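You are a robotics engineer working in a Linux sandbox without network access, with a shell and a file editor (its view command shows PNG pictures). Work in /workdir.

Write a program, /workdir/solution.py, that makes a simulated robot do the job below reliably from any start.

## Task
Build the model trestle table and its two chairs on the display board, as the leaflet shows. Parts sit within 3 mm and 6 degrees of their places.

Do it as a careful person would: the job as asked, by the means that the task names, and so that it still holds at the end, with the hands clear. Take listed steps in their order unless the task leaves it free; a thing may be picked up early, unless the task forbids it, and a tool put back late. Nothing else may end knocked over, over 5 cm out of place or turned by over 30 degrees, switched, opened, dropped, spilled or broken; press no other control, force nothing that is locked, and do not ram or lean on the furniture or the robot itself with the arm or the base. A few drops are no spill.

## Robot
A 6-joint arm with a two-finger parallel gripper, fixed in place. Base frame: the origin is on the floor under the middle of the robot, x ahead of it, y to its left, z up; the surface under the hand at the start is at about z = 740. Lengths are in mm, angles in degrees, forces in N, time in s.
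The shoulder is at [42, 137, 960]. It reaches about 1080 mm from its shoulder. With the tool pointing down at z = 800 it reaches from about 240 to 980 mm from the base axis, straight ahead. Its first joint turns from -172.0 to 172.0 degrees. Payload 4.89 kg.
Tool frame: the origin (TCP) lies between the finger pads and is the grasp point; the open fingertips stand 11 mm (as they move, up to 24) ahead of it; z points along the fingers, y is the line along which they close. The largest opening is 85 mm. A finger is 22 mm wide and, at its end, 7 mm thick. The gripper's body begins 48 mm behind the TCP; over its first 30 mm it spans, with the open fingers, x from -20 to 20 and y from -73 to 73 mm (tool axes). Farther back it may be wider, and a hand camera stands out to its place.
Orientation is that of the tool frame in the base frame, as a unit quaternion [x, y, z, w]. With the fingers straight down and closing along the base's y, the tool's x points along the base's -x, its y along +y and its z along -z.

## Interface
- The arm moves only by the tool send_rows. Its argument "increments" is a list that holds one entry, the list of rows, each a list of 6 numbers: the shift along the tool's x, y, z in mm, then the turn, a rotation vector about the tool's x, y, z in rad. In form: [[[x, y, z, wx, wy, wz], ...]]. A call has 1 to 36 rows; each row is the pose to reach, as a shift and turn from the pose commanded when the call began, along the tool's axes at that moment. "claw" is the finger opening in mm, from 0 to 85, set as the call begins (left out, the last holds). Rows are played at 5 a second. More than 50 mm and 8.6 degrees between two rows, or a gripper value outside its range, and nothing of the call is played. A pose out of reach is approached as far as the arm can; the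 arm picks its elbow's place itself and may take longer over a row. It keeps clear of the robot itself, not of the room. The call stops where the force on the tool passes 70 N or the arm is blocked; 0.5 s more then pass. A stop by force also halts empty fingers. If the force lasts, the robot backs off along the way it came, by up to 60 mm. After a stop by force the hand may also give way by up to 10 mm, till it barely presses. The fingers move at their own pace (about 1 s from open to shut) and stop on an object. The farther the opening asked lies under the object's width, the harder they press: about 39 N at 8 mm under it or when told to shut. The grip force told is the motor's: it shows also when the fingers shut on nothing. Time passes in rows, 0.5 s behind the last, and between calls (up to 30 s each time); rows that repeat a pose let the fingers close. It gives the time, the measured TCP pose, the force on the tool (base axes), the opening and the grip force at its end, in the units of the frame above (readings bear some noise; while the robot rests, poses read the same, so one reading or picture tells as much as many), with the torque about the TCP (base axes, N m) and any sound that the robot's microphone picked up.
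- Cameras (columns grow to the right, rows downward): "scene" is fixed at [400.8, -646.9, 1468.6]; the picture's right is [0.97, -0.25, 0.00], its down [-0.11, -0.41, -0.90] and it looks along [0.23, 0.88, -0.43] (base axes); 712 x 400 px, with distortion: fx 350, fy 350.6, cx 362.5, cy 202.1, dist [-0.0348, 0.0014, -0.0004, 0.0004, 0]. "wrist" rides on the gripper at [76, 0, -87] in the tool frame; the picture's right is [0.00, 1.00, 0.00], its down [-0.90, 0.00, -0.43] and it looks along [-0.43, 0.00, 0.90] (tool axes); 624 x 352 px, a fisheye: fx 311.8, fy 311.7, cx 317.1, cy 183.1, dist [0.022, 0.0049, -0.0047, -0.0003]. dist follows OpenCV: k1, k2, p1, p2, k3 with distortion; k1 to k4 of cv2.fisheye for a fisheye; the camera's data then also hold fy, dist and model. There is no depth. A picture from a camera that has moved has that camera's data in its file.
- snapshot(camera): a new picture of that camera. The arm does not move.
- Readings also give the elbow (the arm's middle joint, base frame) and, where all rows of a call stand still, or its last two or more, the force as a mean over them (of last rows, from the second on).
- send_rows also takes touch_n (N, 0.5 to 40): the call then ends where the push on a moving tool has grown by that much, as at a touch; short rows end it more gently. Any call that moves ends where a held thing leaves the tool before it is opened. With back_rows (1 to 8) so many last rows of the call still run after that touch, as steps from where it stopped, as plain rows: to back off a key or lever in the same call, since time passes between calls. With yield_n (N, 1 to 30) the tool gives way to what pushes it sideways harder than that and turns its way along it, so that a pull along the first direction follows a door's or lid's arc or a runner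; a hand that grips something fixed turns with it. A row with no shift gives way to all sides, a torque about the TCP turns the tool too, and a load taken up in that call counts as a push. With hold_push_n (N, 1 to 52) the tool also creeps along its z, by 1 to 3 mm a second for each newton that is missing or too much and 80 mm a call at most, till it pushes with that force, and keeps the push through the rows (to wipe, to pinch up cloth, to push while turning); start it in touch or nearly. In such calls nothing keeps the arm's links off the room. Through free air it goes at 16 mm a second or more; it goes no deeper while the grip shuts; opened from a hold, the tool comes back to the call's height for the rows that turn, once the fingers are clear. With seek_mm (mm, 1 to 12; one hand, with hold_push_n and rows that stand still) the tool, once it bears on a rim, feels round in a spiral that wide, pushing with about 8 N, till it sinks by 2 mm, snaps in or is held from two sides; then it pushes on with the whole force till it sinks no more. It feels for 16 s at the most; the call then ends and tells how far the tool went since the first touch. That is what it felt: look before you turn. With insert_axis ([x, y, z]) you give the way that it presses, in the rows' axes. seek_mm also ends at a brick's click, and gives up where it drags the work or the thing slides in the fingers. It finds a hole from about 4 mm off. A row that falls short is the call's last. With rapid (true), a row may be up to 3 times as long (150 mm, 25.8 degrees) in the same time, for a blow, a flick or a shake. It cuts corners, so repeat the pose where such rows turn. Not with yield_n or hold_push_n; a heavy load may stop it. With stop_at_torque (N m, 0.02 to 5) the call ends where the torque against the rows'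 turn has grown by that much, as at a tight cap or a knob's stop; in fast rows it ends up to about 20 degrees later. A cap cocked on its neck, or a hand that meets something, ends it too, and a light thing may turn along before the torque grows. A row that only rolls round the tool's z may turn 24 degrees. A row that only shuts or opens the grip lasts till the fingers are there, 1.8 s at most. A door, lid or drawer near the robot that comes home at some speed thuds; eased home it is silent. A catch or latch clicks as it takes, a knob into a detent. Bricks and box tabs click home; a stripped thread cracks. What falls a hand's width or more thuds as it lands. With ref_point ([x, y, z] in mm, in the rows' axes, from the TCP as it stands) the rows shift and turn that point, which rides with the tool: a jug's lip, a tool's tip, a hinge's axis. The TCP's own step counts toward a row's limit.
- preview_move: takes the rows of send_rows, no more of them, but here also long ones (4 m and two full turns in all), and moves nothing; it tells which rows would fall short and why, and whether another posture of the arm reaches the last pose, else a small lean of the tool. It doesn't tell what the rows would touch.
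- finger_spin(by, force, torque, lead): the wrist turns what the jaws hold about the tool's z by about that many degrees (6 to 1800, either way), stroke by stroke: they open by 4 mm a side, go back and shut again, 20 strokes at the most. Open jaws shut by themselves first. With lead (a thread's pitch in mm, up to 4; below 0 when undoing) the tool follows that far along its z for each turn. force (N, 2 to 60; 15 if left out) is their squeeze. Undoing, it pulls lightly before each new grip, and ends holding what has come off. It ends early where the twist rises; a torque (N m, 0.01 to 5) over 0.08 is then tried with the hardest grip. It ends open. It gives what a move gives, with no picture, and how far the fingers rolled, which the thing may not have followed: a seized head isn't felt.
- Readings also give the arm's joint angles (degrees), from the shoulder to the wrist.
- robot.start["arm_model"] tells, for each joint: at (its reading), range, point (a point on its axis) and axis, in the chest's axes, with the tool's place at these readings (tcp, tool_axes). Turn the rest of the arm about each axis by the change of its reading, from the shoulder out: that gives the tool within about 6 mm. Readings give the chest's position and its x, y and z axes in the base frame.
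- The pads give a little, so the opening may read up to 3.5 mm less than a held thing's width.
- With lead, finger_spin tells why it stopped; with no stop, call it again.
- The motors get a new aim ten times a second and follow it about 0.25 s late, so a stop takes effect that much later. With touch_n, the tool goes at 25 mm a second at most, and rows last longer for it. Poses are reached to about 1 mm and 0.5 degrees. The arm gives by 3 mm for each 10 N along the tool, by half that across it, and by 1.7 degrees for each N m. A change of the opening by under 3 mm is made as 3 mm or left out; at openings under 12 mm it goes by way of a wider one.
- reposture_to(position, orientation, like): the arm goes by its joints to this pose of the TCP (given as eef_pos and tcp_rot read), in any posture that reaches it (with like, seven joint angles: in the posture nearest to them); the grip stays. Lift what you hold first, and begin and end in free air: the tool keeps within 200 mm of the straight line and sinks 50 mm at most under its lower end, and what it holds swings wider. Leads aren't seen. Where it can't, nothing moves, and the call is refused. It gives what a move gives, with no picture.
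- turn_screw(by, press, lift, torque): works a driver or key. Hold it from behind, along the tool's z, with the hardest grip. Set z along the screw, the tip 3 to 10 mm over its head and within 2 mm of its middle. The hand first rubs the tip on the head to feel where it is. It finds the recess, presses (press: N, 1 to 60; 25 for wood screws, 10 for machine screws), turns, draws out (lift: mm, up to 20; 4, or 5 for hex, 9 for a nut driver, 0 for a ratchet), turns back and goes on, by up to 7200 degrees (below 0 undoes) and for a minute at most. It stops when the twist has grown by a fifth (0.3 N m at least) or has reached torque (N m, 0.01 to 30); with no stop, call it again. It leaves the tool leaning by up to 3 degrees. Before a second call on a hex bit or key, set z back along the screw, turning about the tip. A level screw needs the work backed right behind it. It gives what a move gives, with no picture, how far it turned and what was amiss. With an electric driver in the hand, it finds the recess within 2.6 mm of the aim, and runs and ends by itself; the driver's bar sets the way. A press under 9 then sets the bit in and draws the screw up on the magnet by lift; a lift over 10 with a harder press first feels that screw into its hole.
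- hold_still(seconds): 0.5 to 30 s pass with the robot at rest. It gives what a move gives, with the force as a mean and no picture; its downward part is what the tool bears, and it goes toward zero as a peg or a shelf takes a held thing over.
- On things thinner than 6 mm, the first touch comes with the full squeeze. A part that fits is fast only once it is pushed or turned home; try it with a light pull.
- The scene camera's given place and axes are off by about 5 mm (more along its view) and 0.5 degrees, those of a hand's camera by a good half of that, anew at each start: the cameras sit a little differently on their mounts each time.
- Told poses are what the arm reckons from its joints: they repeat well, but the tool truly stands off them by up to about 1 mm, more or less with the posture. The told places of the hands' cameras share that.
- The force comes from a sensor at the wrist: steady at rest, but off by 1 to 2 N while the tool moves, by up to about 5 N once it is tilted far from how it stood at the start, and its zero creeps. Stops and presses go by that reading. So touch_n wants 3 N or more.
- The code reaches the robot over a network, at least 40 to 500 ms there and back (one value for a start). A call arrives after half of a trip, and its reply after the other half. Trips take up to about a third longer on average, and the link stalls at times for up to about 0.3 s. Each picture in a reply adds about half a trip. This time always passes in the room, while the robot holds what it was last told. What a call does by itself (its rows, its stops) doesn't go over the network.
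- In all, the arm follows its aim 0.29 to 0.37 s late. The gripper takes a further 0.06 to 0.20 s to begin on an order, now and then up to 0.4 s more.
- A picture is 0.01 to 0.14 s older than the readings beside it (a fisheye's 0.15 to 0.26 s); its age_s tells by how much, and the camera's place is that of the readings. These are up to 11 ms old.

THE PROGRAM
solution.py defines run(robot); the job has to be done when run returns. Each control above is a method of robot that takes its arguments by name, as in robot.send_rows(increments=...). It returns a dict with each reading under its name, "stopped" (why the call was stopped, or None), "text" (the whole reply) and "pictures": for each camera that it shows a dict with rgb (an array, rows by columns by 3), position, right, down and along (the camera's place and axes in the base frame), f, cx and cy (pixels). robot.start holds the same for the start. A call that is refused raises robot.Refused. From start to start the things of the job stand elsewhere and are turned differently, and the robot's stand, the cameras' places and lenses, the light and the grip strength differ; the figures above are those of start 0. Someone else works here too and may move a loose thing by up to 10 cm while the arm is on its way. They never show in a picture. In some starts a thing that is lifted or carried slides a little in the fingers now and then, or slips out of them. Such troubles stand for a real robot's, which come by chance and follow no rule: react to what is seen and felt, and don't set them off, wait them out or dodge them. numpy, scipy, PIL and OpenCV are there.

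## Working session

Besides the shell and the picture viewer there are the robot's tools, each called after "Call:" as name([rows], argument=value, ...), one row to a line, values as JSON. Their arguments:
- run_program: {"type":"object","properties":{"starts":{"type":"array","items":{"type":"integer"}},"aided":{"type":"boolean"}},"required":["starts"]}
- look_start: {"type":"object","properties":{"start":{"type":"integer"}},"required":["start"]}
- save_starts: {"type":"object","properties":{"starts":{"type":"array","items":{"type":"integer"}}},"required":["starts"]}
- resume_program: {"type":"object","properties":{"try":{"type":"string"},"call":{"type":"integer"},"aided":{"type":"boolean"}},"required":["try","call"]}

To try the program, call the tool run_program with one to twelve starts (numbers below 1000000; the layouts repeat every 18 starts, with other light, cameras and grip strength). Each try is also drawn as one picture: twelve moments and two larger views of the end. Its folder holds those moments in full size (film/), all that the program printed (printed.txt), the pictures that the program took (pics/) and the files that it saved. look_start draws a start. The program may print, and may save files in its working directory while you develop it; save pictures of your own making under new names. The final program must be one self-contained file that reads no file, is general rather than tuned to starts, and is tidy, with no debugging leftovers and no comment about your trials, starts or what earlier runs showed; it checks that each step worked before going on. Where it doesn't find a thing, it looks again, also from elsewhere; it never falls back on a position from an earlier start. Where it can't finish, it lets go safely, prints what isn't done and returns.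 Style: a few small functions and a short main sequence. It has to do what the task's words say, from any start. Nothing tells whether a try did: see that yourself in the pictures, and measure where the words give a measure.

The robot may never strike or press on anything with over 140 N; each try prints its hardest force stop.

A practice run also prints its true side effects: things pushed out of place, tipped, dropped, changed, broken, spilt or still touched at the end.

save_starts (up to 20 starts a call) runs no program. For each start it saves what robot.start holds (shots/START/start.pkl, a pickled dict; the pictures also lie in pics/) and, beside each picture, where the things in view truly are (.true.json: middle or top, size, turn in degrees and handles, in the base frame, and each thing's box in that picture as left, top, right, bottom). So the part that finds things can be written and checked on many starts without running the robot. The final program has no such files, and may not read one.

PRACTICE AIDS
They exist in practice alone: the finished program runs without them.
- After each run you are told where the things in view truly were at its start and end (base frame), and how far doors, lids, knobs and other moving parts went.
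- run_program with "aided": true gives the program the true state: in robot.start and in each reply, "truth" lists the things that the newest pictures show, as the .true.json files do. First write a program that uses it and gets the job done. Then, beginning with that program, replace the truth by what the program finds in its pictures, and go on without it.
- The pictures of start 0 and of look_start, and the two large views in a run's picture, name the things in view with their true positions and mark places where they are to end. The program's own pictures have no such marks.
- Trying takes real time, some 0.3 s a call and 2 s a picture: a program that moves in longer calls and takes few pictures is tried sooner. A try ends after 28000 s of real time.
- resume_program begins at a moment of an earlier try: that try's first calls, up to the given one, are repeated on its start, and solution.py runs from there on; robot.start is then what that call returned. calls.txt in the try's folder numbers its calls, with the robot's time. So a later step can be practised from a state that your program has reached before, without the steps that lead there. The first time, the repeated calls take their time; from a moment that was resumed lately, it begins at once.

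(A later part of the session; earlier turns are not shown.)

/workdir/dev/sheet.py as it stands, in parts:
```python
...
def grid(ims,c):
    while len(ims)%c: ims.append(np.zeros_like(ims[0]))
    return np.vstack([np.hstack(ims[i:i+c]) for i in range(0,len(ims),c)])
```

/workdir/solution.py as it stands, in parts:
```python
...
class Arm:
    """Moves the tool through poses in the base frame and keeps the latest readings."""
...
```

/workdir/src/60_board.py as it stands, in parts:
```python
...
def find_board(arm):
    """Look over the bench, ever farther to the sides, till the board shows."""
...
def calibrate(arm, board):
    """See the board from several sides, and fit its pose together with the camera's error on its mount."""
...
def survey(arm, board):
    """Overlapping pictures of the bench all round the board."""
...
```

```bash
cd /workdir && cat src/40_vision.py src/50_arm.py src/60_board.py dev/exp_head.py dev/e3.py dev/lib.py dev/truth.py
```

```text
# ---------------------------------------------------------------- pictures and edge fitting

MOUNT = shift(76.5, 0, -86.55) @ turn(Y, -25.48) @ turn(Z, 90)   # the wrist camera in the tool frame


def tip_reach(opening):
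    """How far the fingertips stand ahead of the TCP."""
    return 24.5 - 57 + np.sqrt(57 ** 2 - (opening / 2 - 5) ** 2)


@lru_cache(maxsize=None)
def hand_shape(opening):
    """The fingers with their links, then the gripper's body, the camera and the wrist, in the tool frame."""
    tip, solids = tip_reach(opening), []
    for side in (-1, 1):
        rings = [ring(0, side * (opening / 2 + out), tip - back, wide, deep) for out, back, wide, deep in
                 ((3.8, 0, 22, 7.6), (5, 20, 22, 10), (7.5, 37, 24, 15), (10, 37, 39, 20), (16, 46, 39, 32), (17, 56, 39, 32))]
        rings.append(ring(0, side * 38, -85, 39, 68))
        solids += [(rings[k + 1], rings[k], HAND) for k in (0, 1, 3, 4, 5)]
    solids += block(0, 0, -80, 42, 90, 30, HAND) + block(0, 0, -300, 92, 92, 222, HAND, 8)
    solids += block(82, 0, -126, 50, 46, 52, HAND) + block(52, 0, -150, 50, 20, 45, HAND) + block(-52, 0, -150, 40, 46, 50, HAND)
    return Shape(solids, pitch=6)


class View:
    """A picture from the wrist camera."""

    def __init__(self, picture, opening, correction):
        self.rgb = picture['rgb'].astype(np.float32)
        self.grey = self.rgb @ np.float32([0.45, 0.45, 0.1])
        self.paleness = self.rgb @ np.float32([-2.0, 1 + 2.0 * 1.35, 0])
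        self.focal = np.array([picture['f'], picture['fy']])
        self.centre = np.array([picture['cx'], picture['cy']])
        self.dist = np.array(picture['dist'])
        self.told = shift(*picture['position'])
        axes = np.stack([picture['right'], picture['down'], picture['along']], 1)
        self.told[:3, :3] = Rotation.from_matrix(axes).as_matrix()
        self.pose = self.told @ correction
        self.tool = self.told @ inv(MOUNT)
        self.clear = np.ones(self.grey.shape, np.uint8)
        for corners in hand_shape(round(opening)).rings[:11]:
            lines = corners[:, None, None] + np.linspace(0, 1, 5)[:, None] * (corners - corners[:, None])[:, :, None]
            outline = cv2.convexHull(np.int32(self.pixels(apply(self.tool, lines.reshape(-1, 3)))))
            cv2.fillConvexPoly(self.clear, outline, 0)
        self.clear = cv2.erode(self.clear, np.ones((7, 7)), borderValue=0)

    @property
    def eye(self):
        return self.pose[:3, 3]

    def lens(self, local):
        """The pixels of points in the camera's frame."""
        radius = np.hypot(local[..., 0], local[..., 1]) + 1e-9
        angle = np.minimum(np.arctan2(radius, local[..., 2]), 1.5)
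        bent = angle * (1 + angle ** 2 * np.polyval(self.dist[::-1], angle ** 2))
        return self.centre + self.focal * local[..., :2] * (bent / radius)[..., None]

    def pixels(self, points):
        return self.lens(apply(inv(self.pose), points))

    def sees(self, points):
        """Whether these points are in the picture and clear of the fingers."""
        return map_coordinates(self.clear, self.pixels(points).T[::-1], order=0) > 0

    def plan(self, origin, half, cell):
        """The picture as it falls on a square of the plane z = 0 of origin, and where that is in sight."""
        steps = np.arange(-half, half + cell / 2, cell)
        points = apply(origin, np.stack([*np.meshgrid(steps, steps), np.zeros((len(steps),) * 2)], -1))
        pixels = self.pixels(points).astype(np.float32)
        return (cv2.remap(self.rgb, pixels, None, cv2.INTER_LINEAR),
                cv2.remap(self.clear, pixels, None, cv2.INTER_NEAREST) > 0)


class Edges:
    """Where a shape's edges should show in a view, and how strong an edge the picture has near each."""
    STEP = 0.5

    def __init__(self, view, shape, pose, others, reach):
        points, tangents = apply(pose, shape.points), shape.tangents @ pose[:3, :3].T
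        sight = shape.points - apply(inv(pose), view.eye)
        left, right = np.sum(sight * shape.left, 1) < 0, np.sum(sight * shape.right, 1) < 0
        sharp = np.sum(shape.left * shape.right, 1) < 0.75
        keep = np.nonzero(((left != right) | (left & sharp)) & view.sees(points))[0]
        sight = points[keep] - view.eye
        distance = np.linalg.norm(sight, axis=1)
        across = unit(np.cross(tangents[keep], sight))
        wide = distance / view.focal[0] * 2.0
        offsets = np.stack([-wide, 0 * wide - 0.1, 0 * wide + 0.1, wide])[..., None]
        hits = cast([(shape, pose)] + others, view.eye, unit(sight + offsets * across).reshape(-1, 3))
        depth, tone, normal = (a.reshape(4, len(keep), *a.shape[1:]) for a in hits)
        depth = np.minimum(depth, 1e4)
        step = np.log(BRIGHTNESS[tone[2]] / BRIGHTNESS[tone[1]])
        crease = (tone[1] == WOOD) & (tone[2] == WOOD) & (
            (np.sum(normal[1] * normal[2], 1) < 0.5) | (abs(depth[1] - depth[2]) > 4))
        crease &= (np.sum(normal[0] * normal[1], 1) > 0.9) & (np.sum(normal[2] * normal[3], 1) > 0.9)
        good = ((abs(step) > 0.3) | crease) & (depth[1:3].max(0) > distance - 0.6)
        good &= (tone[0] == tone[1]) & (tone[2] == tone[3])
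        self.index = keep[good]
        self.view, self.points, self.tones = view, shape.points[self.index], tone[1:3, good].T
        self.sign = np.where(crease, 0, np.sign(step))[good]
        self.trust = np.where(crease[good] | (self.tones == HOLE).any(1), 0.3, 1.0)
        self.origin = view.pixels(points[self.index])
        self.along = unit(view.pixels(points[self.index] + 0.1 * tangents[self.index]) - self.origin)
        self.normal = self.along[:, ::-1] * [1, -1]
        self.normal *= np.sign(np.sum(self.normal * (
            view.pixels(points[self.index] + 0.1 * across[good]) - self.origin), 1))[:, None]
        self.search(reach)

    def search(self, reach):
        """Find the few strongest edges of the right sense on each point's normal."""
        steps = np.arange(-reach - 2, reach + 2.01, self.STEP)
        grid = (self.origin[:, None, None] + steps[:, None, None] * self.normal[:, None, None]
                + np.array([-1, 0, 1])[:, None] * self.along[:, None, None])
        grey, pale = (map_coordinates(image, [grid[..., 1], grid[..., 0]], order=1, mode='nearest').mean(2)
                      for image in (self.view.grey, self.view.paleness))
        outline = (self.tones == WOOD).any(1) & (self.trust == 1)
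        profile = np.where(outline[:, None], 0.7 * pale, grey)
        slope = gaussian_filter1d(profile, 1.4, order=1, mode='nearest') / self.STEP
        slope = np.where(self.sign[:, None] == 0, abs(slope), slope * self.sign[:, None])
        before, at, after = slope[:, 1:-3], slope[:, 2:-2], slope[:, 3:-1]
        peaks = np.where((at > before) & (at >= after) & (at > 0), at, 0)
        fine = steps[2:-2] + self.STEP * 0.5 * (after - before) / np.maximum(2 * at - before - after, 1e-6)
        level = gaussian_filter1d(grey, 3.0, mode='nearest')[:, 2:-2] + 15
        best = np.argsort(-peaks, 1)[:, :4]
        self.offsets = np.take_along_axis(np.where(peaks > 0, fine, 0), best, 1)
        contrast = np.take_along_axis(peaks / level, best, 1)
        self.strength = contrast ** 2 / (contrast ** 2 + 0.06 ** 2)

    def moved(self, local):
        """How far the points have moved along their normals, with the shape at this pose to the camera."""
        return np.sum((self.view.lens(apply(local, self.points)) - self.origin) * self.normal, 1)

    def match(self, local, spread):
        """The miss (px) and weight of each point against its likeliest edge."""
        miss = self.offsets - self.moved(local)[:, None]
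        weight = self.strength / (1 + (miss / spread) ** 2) ** 2
        best = weight.argmax(1)[:, None]
        return np.take_along_axis(miss, best, 1)[:, 0], np.take_along_axis(weight, best, 1)[:, 0] * self.trust


def solve(edges, locals_of, start, slack, spreads):
    """Robust least squares: the parameters, loosely held at zero, that put the edges on the pictures."""
    values = np.array(start, float)
    for spread in spreads:
        now = locals_of(values)
        miss, weight = np.hstack([e.match(local, spread) for e, local in zip(edges, now)])
        base = np.hstack([e.moved(local) for e, local in zip(edges, now)])
        slopes = np.stack([np.hstack([e.moved(local) for e, local in zip(edges, locals_of(values + step))]) - base
                           for step in np.eye(len(values)) * 1e-4], 1) / 1e-4
        weight = weight / (1 + spread ** 2)
        stiffness = slopes.T @ (slopes * weight[:, None]) + np.diag(slack ** -2.0)
        values += np.linalg.solve(stiffness, slopes.T @ (weight * miss) - values / slack ** 2)
    return values


def refine(shape, pose, views, slack, others=(), reaches=(8, 3), frame=None):
    """Fit a pose to the views. slack: how far it may shift (mm) and turn (degrees) along the frame's axes."""
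    frame = shift(*apply(pose, shape.middle)) if frame is None else frame
    slack, rest = np.array(slack) * np.repeat([1, np.pi / 180], 3), inv(frame) @ pose
    cameras, values = [inv(view.pose) @ frame for view in views], np.zeros(6)
    for reach in reaches:
        edges = [Edges(view, shape, frame @ twist(values) @ rest, list(others), reach) for view in views]
        values = solve(edges, lambda v: [camera @ twist(v) @ rest for camera in cameras], values, slack,
                       np.geomspace(0.6 * reach, 0.25 * reach, 4))
    pose = frame @ twist(values) @ rest
    weights = np.hstack([e.match(inv(e.view.pose) @ pose, 1.5)[1] for e in edges])
    return pose, weights.sum() / (sum(e.trust.sum() for e in edges) + 5)


# ---------------------------------------------------------------- the arm

SHOULDER = np.array([60.0, 0.0, 960.0])   # where the first two joint axes cross
BENCH_Z = 740.0


def pointing(point, yaw, lean=0.0):
    """The tool pointing down, its camera on the near side of the heading yaw, its fingers leaning along it."""
    return shift(*point) @ turn(Z, yaw) @ turn(Y, 180 - lean)


def bearing(point):
    return heading(np.asarray(point)[:2] - SHOULDER[:2])


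def posture(tool):
    """How far the wrist is from the shoulder (mm) and how far the last joint is rolled (degrees)."""
    wrist = apply(tool, [0, 0, -242]) - SHOULDER
    swing = turn(Z, heading(wrist) - np.degrees(np.arcsin(min(1, 134 / np.hypot(*wrist[:2])))))
    link = unit(np.cross(tool[:3, 2], swing[:3, 1]))
    stretch = np.linalg.norm(wrist - 134 * swing[:3, 1] - 100 * link)
    return stretch, np.degrees(np.arctan2(link @ tool[:3, 1], -link @ tool[:3, 0]))


def reachable(tool, limit=808.0):
    stretch, roll = posture(tool)
    return 300 < stretch < limit and abs(roll) < 150


class Arm:
    """Moves the tool through poses in the base frame and keeps the latest readings."""

    def __init__(self, robot):
        self.robot, self.correction, self.offset = robot, np.eye(4), np.zeros(3)
        self.read(robot.start)

    def read(self, reply):
        self.reply = reply
        self.pose = shift(*reply['eef_pos'] + self.offset)
        self.pose[:3, :3] = Rotation.from_quat(reply['tcp_rot']).as_matrix()
        self.force, self.width, self.stopped = np.array(reply['wrist_force']), reply['width'], reply['stopped']

    def move(self, *poses, step=40.0, rest=0, **options):
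        """Go through the poses in straight lines; tells whether it went all the way."""
        path, last = [], self.pose
        for pose in poses:
            distance, angle = gap(last, pose)
            count = max(1, int(np.ceil(max(distance / step, angle / 8))))
            path += [last @ twist(untwist(inv(last) @ pose) * (k + 1) / count) for k in range(count)]
            last = pose
        path += [last] * rest
        for first in range(0, len(path), 36):
            rows = [untwist(inv(self.pose) @ pose).tolist() for pose in path[first:first + 36]]
            self.read(self.robot.send_rows(increments=[rows], **options))
            if self.stopped:
                break
        return not self.stopped

    def nudge(self, offset, step=40.0, rest=0, **options):
        """Shift by so much (base axes) from the pose last commanded."""
        count = max(1, int(np.ceil(np.linalg.norm(offset) / step)))
        row = np.r_[np.asarray(offset) @ self.pose[:3, :3], 0, 0, 0]
        rows = [(row * min(k + 1, count) / count).tolist() for k in range(count + rest)]
        self.read(self.robot.send_rows(increments=[rows], **options))

    def grip(self, opening):
        self.nudge([0, 0, 0], claw=float(opening))

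    def travel(self, goal, height, **options):
        """Rise to the height, cross over with the wrist turning the free way round, and come down to the goal."""
        ends = [withdrawn(pose, height) for pose in (self.pose, goal)]
        rolls = [posture(pose)[1] for pose in ends]
        if abs(rolls[0] - rolls[1]) > 120:
            middle = (ends[0][:3, 3] + ends[1][:3, 3]) / 2
            ends.insert(1, withdrawn(pointing(middle, bearing(middle) - np.mean(rolls)), height))
        return self.move(*ends, goal, rest=2, **options)

    def look(self):
        """Take a picture; it also tells the tool's pose more finely than the readings do."""
        view = View(self.robot.snapshot(camera='wrist')['pictures']['wrist'], self.width, self.correction)
        self.offset = self.offset + view.tool[:3, 3] - self.pose[:3, 3]
        self.pose = view.tool
        return view


def withdrawn(tool, height):
    """The pose lifted to at least this height, and drawn in as far as the arm needs for that."""
    tool = shift(z=max(0, height - tool[2, 3])) @ tool
    inward = shift(*-4 * unit((tool[:3, 3] - SHOULDER) * [1, 1, 0]))
    for _ in range(80):
        if posture(tool)[0] > 812:
            tool = inward @ tool
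    return tool


def vantage(target, yaw, distance, lean=-12.0):
    """A tool pose that has the target in clear sight, as steeply from above as the arm's reach allows."""
    sight = apply(MOUNT, distance * unit(np.array([0, -0.14, 1])))
    for yaw, lean in [(yaw, lean)] + [(yaw + wrap(bearing(target) - yaw) * min(1, k / 12), lean + 2.5 * k) for k in range(1, 24)]:
        tool = pointing(target, yaw, lean) @ shift(*-sight)
        if reachable(tool):
            break
    return withdrawn(tool, 0)


# ---------------------------------------------------------------- the board, and the camera's true mounting

def board_guesses(view):
    """Poses of blue patches about as large as the board, and whether each is wholly in the picture."""
    origin, half, cell = shift(*view.eye[:2], BENCH_Z + DECK), 600, 3
    rgb, seen = view.plan(origin, half, cell)
    rgb = cv2.GaussianBlur(rgb, (0, 0), 1)
    blue = seen & (rgb[..., 2] > 0.74 * rgb[..., 0]) & (rgb[..., 1] > 40)
    blue = cv2.morphologyEx(np.uint8(blue), cv2.MORPH_CLOSE, np.ones((9, 9)))
    blue = cv2.morphologyEx(blue, cv2.MORPH_OPEN, np.ones((5, 5)))
    for outline in cv2.findContours(blue, cv2.RETR_EXTERNAL, cv2.CHAIN_APPROX_SIMPLE)[0]:
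        centre, sides, angle = cv2.minAreaRect(outline)
        if abs(max(sides) * cell - 290) < 45 and abs(min(sides) * cell - 220) < 45:
            place = origin @ shift(*np.array(centre) * cell - half, -DECK)
            yield from (place @ turn(Z, angle + 90 * (sides[0] < sides[1]) + flip) for flip in (0, 180))


def spot_board(view):
    fits = [refine(BOARD, guess, [view], (15, 15, 8, 1, 1, 5), reaches=(16, 8, 3)) for guess in board_guesses(view)]
    pose, quality = max(fits, key=lambda fit: fit[1], default=(None, 0))
    print('board', [round(q, 2) for _, q in fits])
    return pose if quality > 0.3 else None


def find_board(arm):
    """Look over the bench, ever farther to the sides, till the board shows."""
    ahead = bearing(arm.pose[:3, 3])
    for swing in (0, 20, 40, 60, -20, -40, -60, 80, -80):
        for radius in (620, 480, 760):
            point = apply(turn(Z, ahead + swing), [radius, 0, 0]) + [*SHOULDER[:2], BENCH_Z]
            arm.travel(vantage(point, ahead + swing, 520), BENCH_Z + 350, claw=85)
            board = spot_board(arm.look())
            if board is not None:
                return board
    raise Trouble('the display board was not found')


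def calibrate(arm, board):
    """See the board from several sides, and fit its pose together with the camera's error on its mount."""
    views, centre = [], apply(board, [0, 0, DECK])
    for swing, lean, distance in ((0, -20, 330), (-80, -25, 270), (-60, 20, 270), (0, 25, 270), (60, 20, 270), (80, -25, 270), (0, -5, 230)):
        arm.travel(vantage(centre, bearing(centre) + swing, distance, lean), BENCH_Z + 120)
        views.append(arm.look())
    values, slack = np.zeros(12), np.array([5, 5, 5, 0.01, 0.01, 0.01, 10, 10, 5, 0.002, 0.002, 0.1])
    board = shift(*board[:2, 3], BENCH_Z) @ turn(Z, heading(board[:3, 0]))
    for reach in (20, 10, 5, 3):
        for view in views:
            view.pose = view.told @ twist(values[:6])
        edges = [Edges(view, BOARD, board @ twist(values[6:]), [], reach) for view in views]
        values = solve(edges, lambda v: [inv(view.told @ twist(v[:6])) @ board @ twist(v[6:]) for view in views],
                       values, slack, np.geomspace(0.6 * reach, 0.25 * reach, 4))
    arm.correction = twist(values[:6])
    for view in views:
        view.pose = view.told @ arm.correction
    board = board @ twist(values[6:])
    print('calibration', values[:3].round(2), np.degrees(values[3:6]).round(2), board[:3, 3].round(1), round(heading(board[:3, 0]), 1),
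          [round(refine(BOARD, board, [view], (1e-3,) * 6, reaches=(3,))[1], 2) for view in views])
    return board, views


def survey(arm, board):
    """Overlapping pictures of the bench all round the board."""
    views = []
    for y, xs in ((-170, (-350, -130, 90, 290, 480)), (130, (480, 290, 90, -130, -330))):
        for x in xs:
            arm.travel(vantage(apply(board, [x, y, 0]), heading(board[:3, 1]), 400), BENCH_Z + 230)
            views.append(arm.look())
    return views

np.set_printoptions(precision=2,suppress=True,linewidth=160)
DOWN=turn(Y,180)
def P(x,y,z,yaw): return shift(x,y,z)@turn(Z,yaw)
def tw(T): return untwist(T)*[1,1,1,57.3,57.3,57.3]
def log(a,tag): print(tag,a.pose[:3,3],'F',a.force,'T',a.reply['ft_torque'],'w',a.width,a.reply['gripper_force'],a.stopped, a.reply.get('sound',''))
C5=twist([-4.2,0.96,-0.81,*np.radians([-0.16,-0.16,0.08])])
REST=(3,3,.3,.1,.1,3)
class Trouble(Exception): pass
def run(robot):
    import pickle
    a=Arm(robot)
    board=find_board(a); board,views=calibrate(a,board); views2=survey(a,board)
    pickle.dump((board,a.correction,len(views),len(views2)),open('cal.pkl','wb'))
    bad=0
    for r,lean,z in [(900,0,780),(925,0,780),(935,0,780),(1000,20,760),(1010,20,760),(1045,42,755),(1055,42,755)]:
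        t=pointing([60+r*.8,r*.6,z],37,lean); d=untwist(inv(a.pose)@t)
        print(r,lean,np.round(posture(t),1),robot.preview_move(increments=[[list(d)]])['text'][:130])
    print(posture(a.pose),a.reply['joint angles'])
import sys,os,json,glob,time,pickle
sys.path.insert(0,'/workdir/dev')
from geo import load
from sheet import shots,bright,grid
for f in sorted(os.path.relpath(q,'/workdir') for q in glob.glob('/workdir/src/*.py')):
    exec(compile(open('/workdir/'+f).read(),f,'exec'))
np.set_printoptions(precision=2,suppress=True,linewidth=160)
def draw(view,items,box=None,s=3,flip=True):
    """items: list of (shape,pose,others)"""
    a=bright(view.rgb[:,:,::-1]); es=[]
    for shape,pose,others in items:
        es.append((Edges(view,shape,pose,others,3),pose))
    if box is None:
        P=np.vstack([view.pixels(apply(p,sh.corners)) for sh,p,_ in items]); c=(P.min(0)+P.max(0))/2
        box=(c[0],c[1],200,150)
    elif len(box)==2:
        P=np.vstack([view.pixels(apply(p,sh.corners)) for sh,p,_ in items]); c=(P.min(0)+P.max(0))/2
        box=(c[0],c[1],*box)
    u,v,w,h=box; k=-s if flip else s
    M=np.array([[k,0,s*w/2-k*u],[0,k,s*h/2-k*v]],float)
    a=cv2.warpAffine(a,M,(int(w*s),int(h*s)),flags=cv2.INTER_CUBIC)
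    for e,pose in es:
        m,wt=e.match(inv(view.pose)@pose,1.)
        for q,ww,t in zip(e.origin@M[:,:2].T+M[:,2],wt,e.trust):
            cv2.circle(a,(int(q[0]*16),int(q[1]*16)),16,(0,255,0) if ww/t>0.3 else (0,0,255),-1,cv2.LINE_AA,4)
    return a
import json,numpy as np
SHORT={'table foot':'foot','lower arch':'lower','upper arch':'upper','table bearer':'bearer','chair frame':'frame','chair splat':'splat','crest rail':'crest','leather seat':'seat','table plank':'plank','table stretcher':'stretcher'}
def truth(i):
    seen={}
    for c in ['scene','wrist']:
        for x in json.load(open(f'/workdir/shots/{i%18}/pics/000_{c}.true.json'))['things']: seen[(x['name'],tuple(x['centre']))]=x
    return [dict(x,kind=SHORT[x['name']]) for k,x in sorted(seen.items())]
```

Call:
run_program(starts=[5])

```text
start 5: the program ran to its end; ended at 61 s after 43 calls; force stops 0; side effects: none; picture: runs/008_start5/film.png
truly, at the start (base frame, mm): table foot middle [533.0, 307.0, 750.0], turned 65.0 degrees; lower arch middle [408.0, 337.0, 766.0], turned 14.0 degrees; upper arch middle [614.0, 182.0, 759.0], turned -48.0 degrees; table bearer middle [325.0, 419.0, 760.0], turned 49.0 degrees; chair frame middle [795.0, 644.0, 769.0], turned 48.0 degrees; chair splat middle [737.0, 444.0, 776.0], turned -45.0 degrees; crest rail middle [441.0, 379.0, 748.0], turned 150.0 degrees; leather seat middle [864.0, 197.0, 747.0], turned -137.0 degrees; table foot middle [727.0, 76.0, 750.0], turned -32.0 degrees; lower arch middle [885.0, 328.0, 766.0], turned 29.0 degrees; upper arch middle [668.0, 141.0, 759.0], turned -43.0 degrees; table bearer middle [241.0, 535.0, 748.0], turned -114.0 degrees; chair frame middle [772.0, 231.0, 769.0], turned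 48.0 degrees; chair splat middle [805.0, 376.0, 776.0], turned -45.0 degrees; crest rail middle [651.0, 243.0, 748.0], turned -19.0 degrees; leather seat middle [896.0, 444.0, 747.0], turned 135.0 degrees
truly, at the end (base frame, mm): table foot middle [533.0, 307.0, 750.0], turned 65.0 degrees; lower arch middle [408.0, 337.0, 766.0], turned 14.0 degrees; upper arch middle [614.0, 182.0, 759.0], turned -48.0 degrees; table bearer middle [325.0, 419.0, 760.0], turned 49.0 degrees; chair frame middle [795.0, 644.0, 769.0], turned 48.0 degrees; chair splat middle [737.0, 444.0, 776.0], turned -45.0 degrees; crest rail middle [441.0, 379.0, 748.0], turned 150.0 degrees; leather seat middle [864.0, 197.0, 747.0], turned -137.0 degrees; table foot middle [727.0, 76.0, 750.0], turned -32.0 degrees; lower arch middle [885.0, 328.0, 766.0], turned 29.0 degrees; upper arch middle [668.0, 141.0, 759.0], turned -43.0 degrees; table bearer middle [241.0, 535.0, 748.0], turned -114.0 degrees; chair frame middle [772.0, 231.0, 769.0], turned 48.0 degrees; chair splat middle [805.0, 376.0, 776.0], turned -45.0 degrees; crest rail middle [651.0, 243.0, 748.0], turned -19.0 degrees; leather seat middle [896.0, 444.0, 747.0], turned 135.0 degrees
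board [np.float64(0.14), np.float64(0.68)]
calibration [-4.11  0.49 -0.43] [-0.23 -0.22  0.34] [508.2 548.6 739.3] -45.4 [np.float64(0.68), np.float64(0.7), np.float64(0.69), np.float64(0.67), np.float64(0.68), np.float64(0.69), np.float64(0.69)]
900 0 [792.4  -8.7] every row is in reach
925 0 [817.6  -8.5] every row is in reach
935 0 [827.7  -8.4] would fall short: row 1 (row 1: joint 3 at its end (1 is at the shoulder); short by 25.0 mm and 1.0 degrees; no clear posture reac
1000 20 [813.3  -8. ] every row is in reach
1010 20 [823.4  -7.9] would fall short: row 1 (row 1: joint 3 at its end (1 is at the shoulder); short by 14.0 mm and 0.0 degrees; no clear posture reac
1045 42 [803.4  -6.6] every row is in reach
1055 42 [813.4  -6.6] every row is in reach
(np.float64(783.0607876101287), np.float64(2.917395224934095)) [62.6, 51.7, 0.0, 32.9, 90.3, 90.2, 2.9]
```

```bash
cd /workdir && ls runs/008_start5 runs/008_start5/pics | head -60; cat dev/sheet.py; cat > dev/show_run.py <<'E'
import sys,glob,cv2,numpy as np
sys.path.insert(0,'/workdir/dev')
from sheet import grid,bright
fs=sorted(glob.glob(sys.argv[1]+'/pics/*_wrist.png'))
a,b=int(sys.argv[2]),int(sys.argv[3])
ims=[cv2.imread(f)[::-1,::-1].copy() for f in fs[a:b]]
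for im,f in zip(ims,fs[a:b]): cv2.putText(im,f.split('/')[-1][:3],(5,20),0,0.6,(255,255,255),2)
cv2.imwrite('/tmp/o.png',grid(ims,int(sys.argv[4]) if len(sys.argv)>4 else 3))
E
python dev/show_run.py runs/008_start5 1 19
```

```text
runs/008_start5:
cal.pkl
calls.txt
film
film.png
pics
printed.txt
solution.py

runs/008_start5/pics:
000_scene.json
000_scene.png
000_wrist.json
000_wrist.png
002_wrist.json
002_wrist.png
005_wrist.json
005_wrist.png
007_wrist.json
007_wrist.png
010_wrist.json
010_wrist.png
012_wrist.json
012_wrist.png
015_wrist.json
015_wrist.png
017_wrist.json
017_wrist.png
020_wrist.json
020_wrist.png
023_wrist.json
023_wrist.png
025_wrist.json
025_wrist.png
028_wrist.json
028_wrist.png
030_wrist.json
030_wrist.png
033_wrist.json
033_wrist.png
035_wrist.json
035_wrist.png
038_wrist.json
038_wrist.png
040_wrist.json
040_wrist.png
043_wrist.json
043_wrist.png
045_wrist.json
045_wrist.png
import sys,glob,cv2,numpy as np
def shots(run):
    names=[l.split()[1:3] for l in open(f'{run}/printed.txt') if l.startswith('SHOT')]
    fs=sorted(glob.glob(f'{run}/pics/*wrist.png'),key=lambda f:int(f.split('/')[-1].split('_')[0]))[1:]
    return [(n[0],n[1],f) for n,f in zip(names,fs)]
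def bright(a,g=0.6,m=220.): return (255*(a/m).clip(0,1)**g).astype(np.uint8)
def grid(ims,c):
    while len(ims)%c: ims.append(np.zeros_like(ims[0]))
    return np.vstack([np.hstack(ims[i:i+c]) for i in range(0,len(ims),c)])
```

View /tmp/o.png

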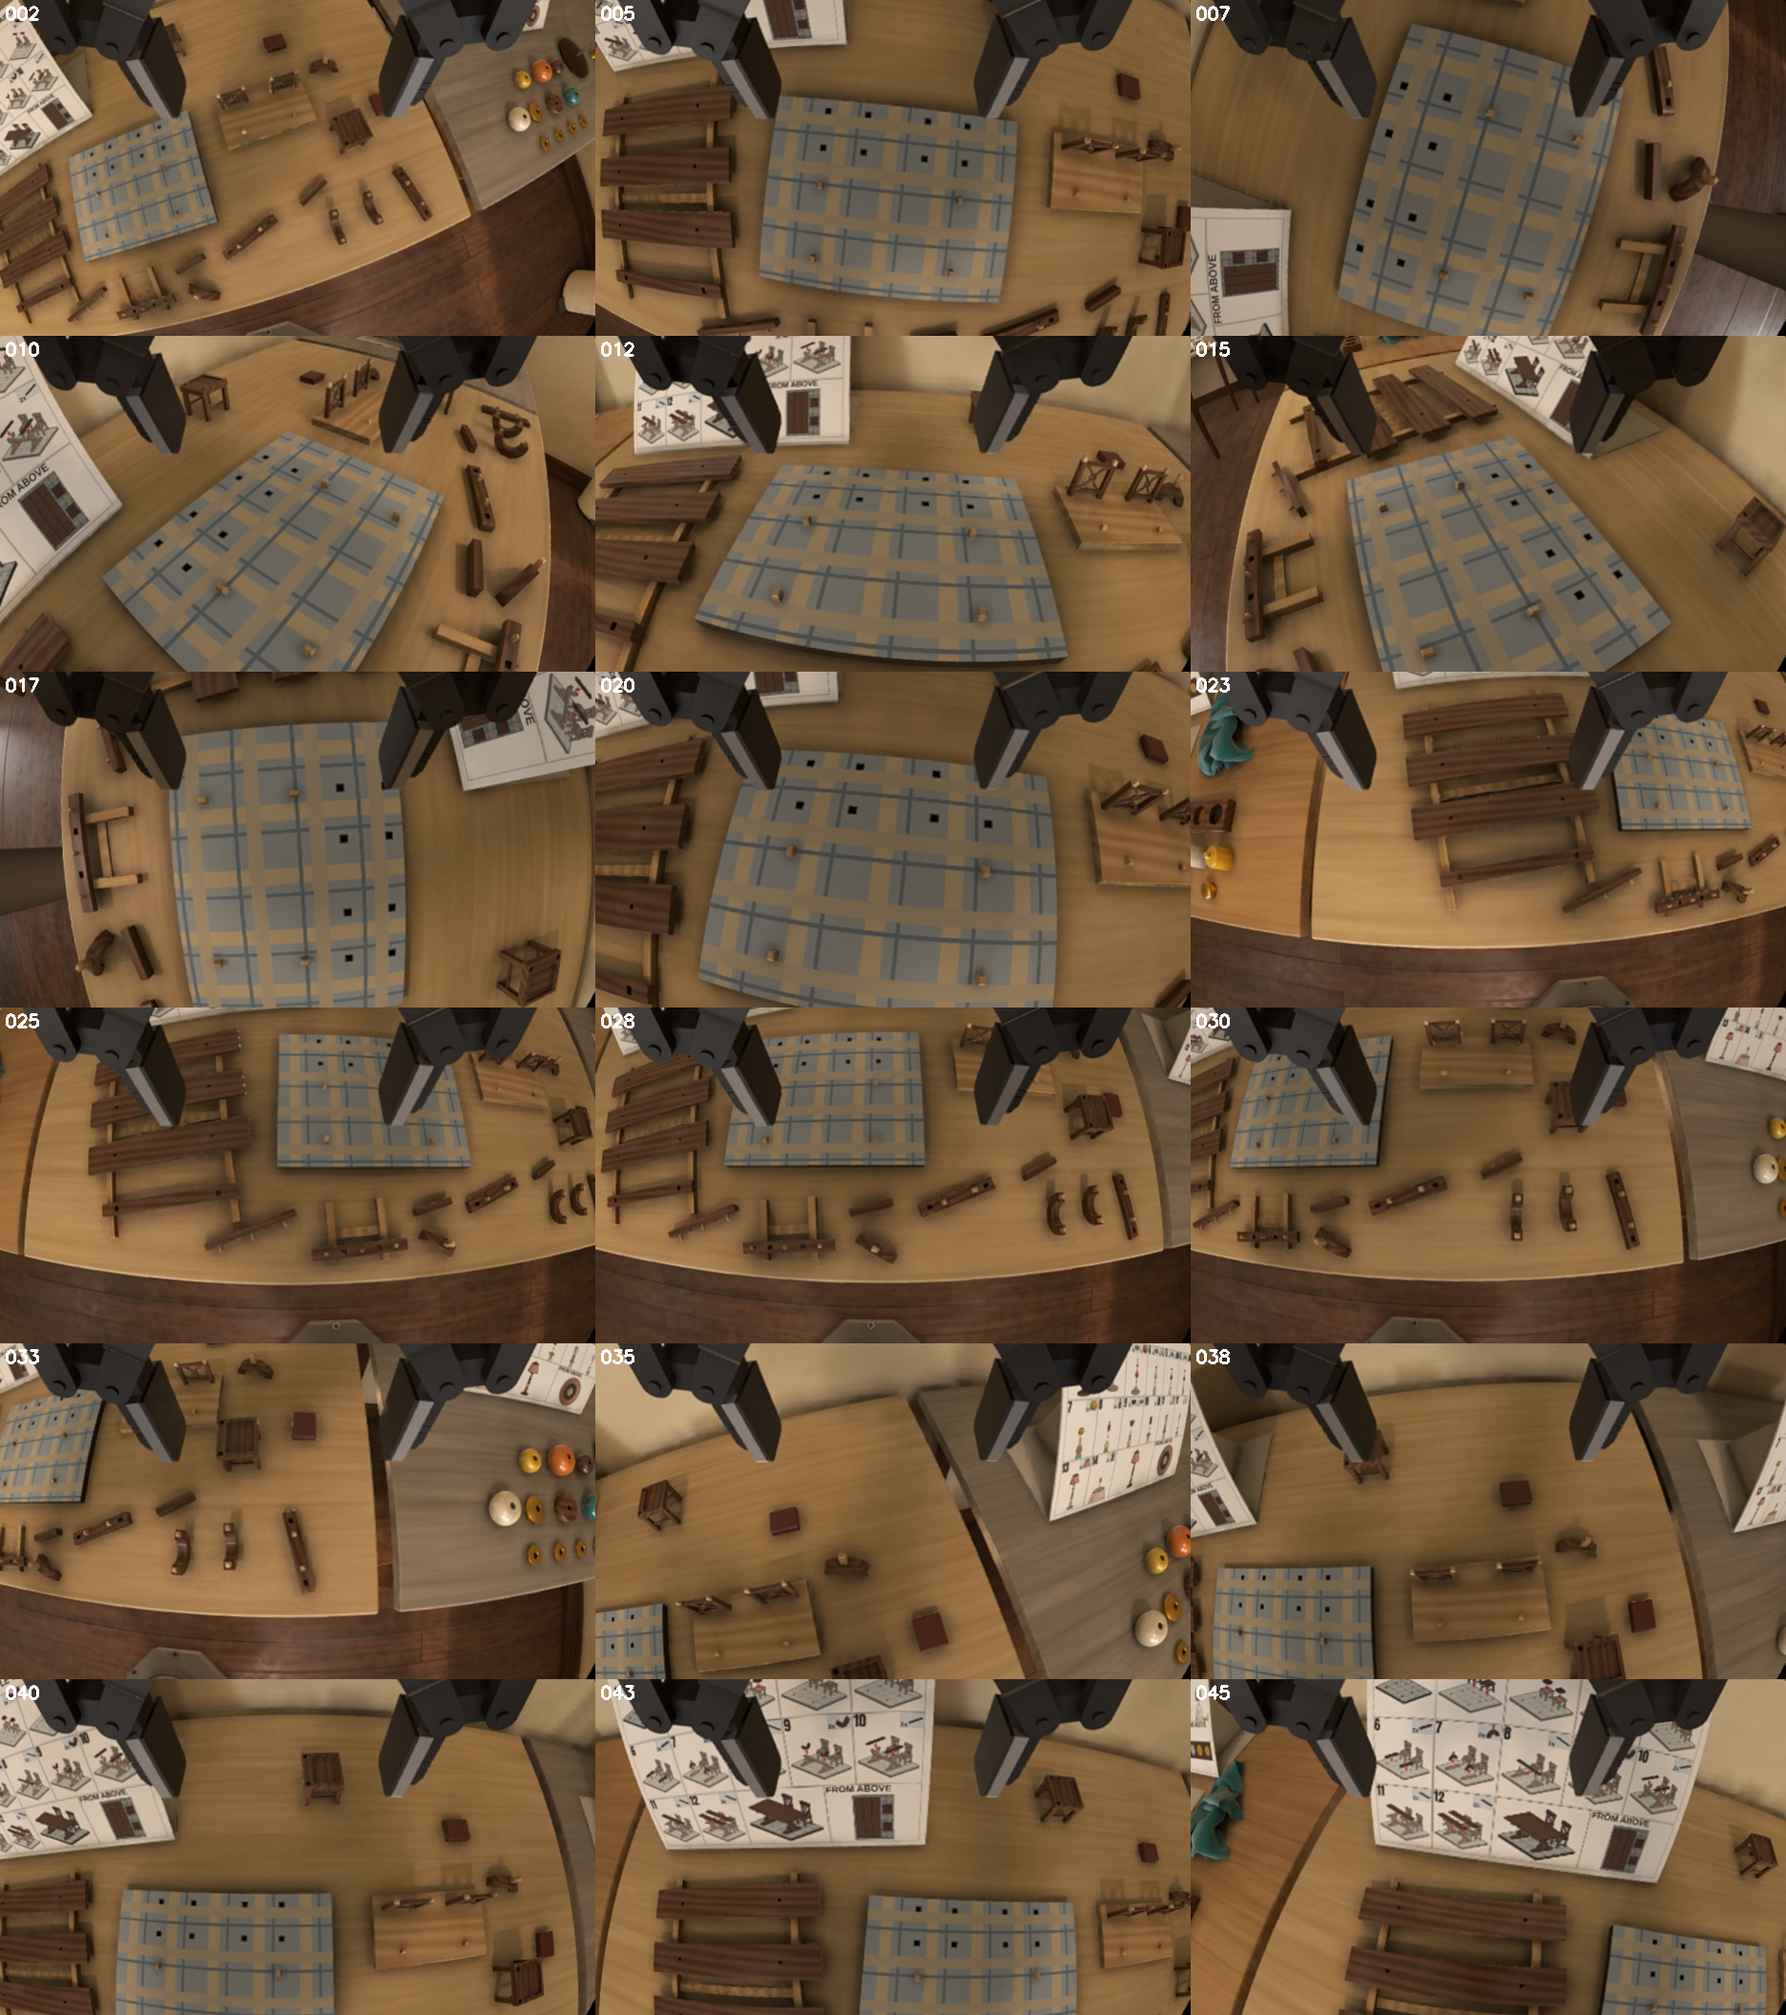

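```bash
cd /workdir && cat > dev/e3.py <<'E'
class Trouble(Exception): pass
def run(robot):
    import pickle
    a=Arm(robot)
    board=find_board(a); board,views=calibrate(a,board); views2=survey(a,board)
    pickle.dump((board,a.correction,len(views),len(views2)),open('cal.pkl','wb'))
E
sed -i "/print('board'/d" src/60_board.py
cat src/*.py dev/exp_head.py dev/e3.py > solution.py
```

```text
(no output)
```

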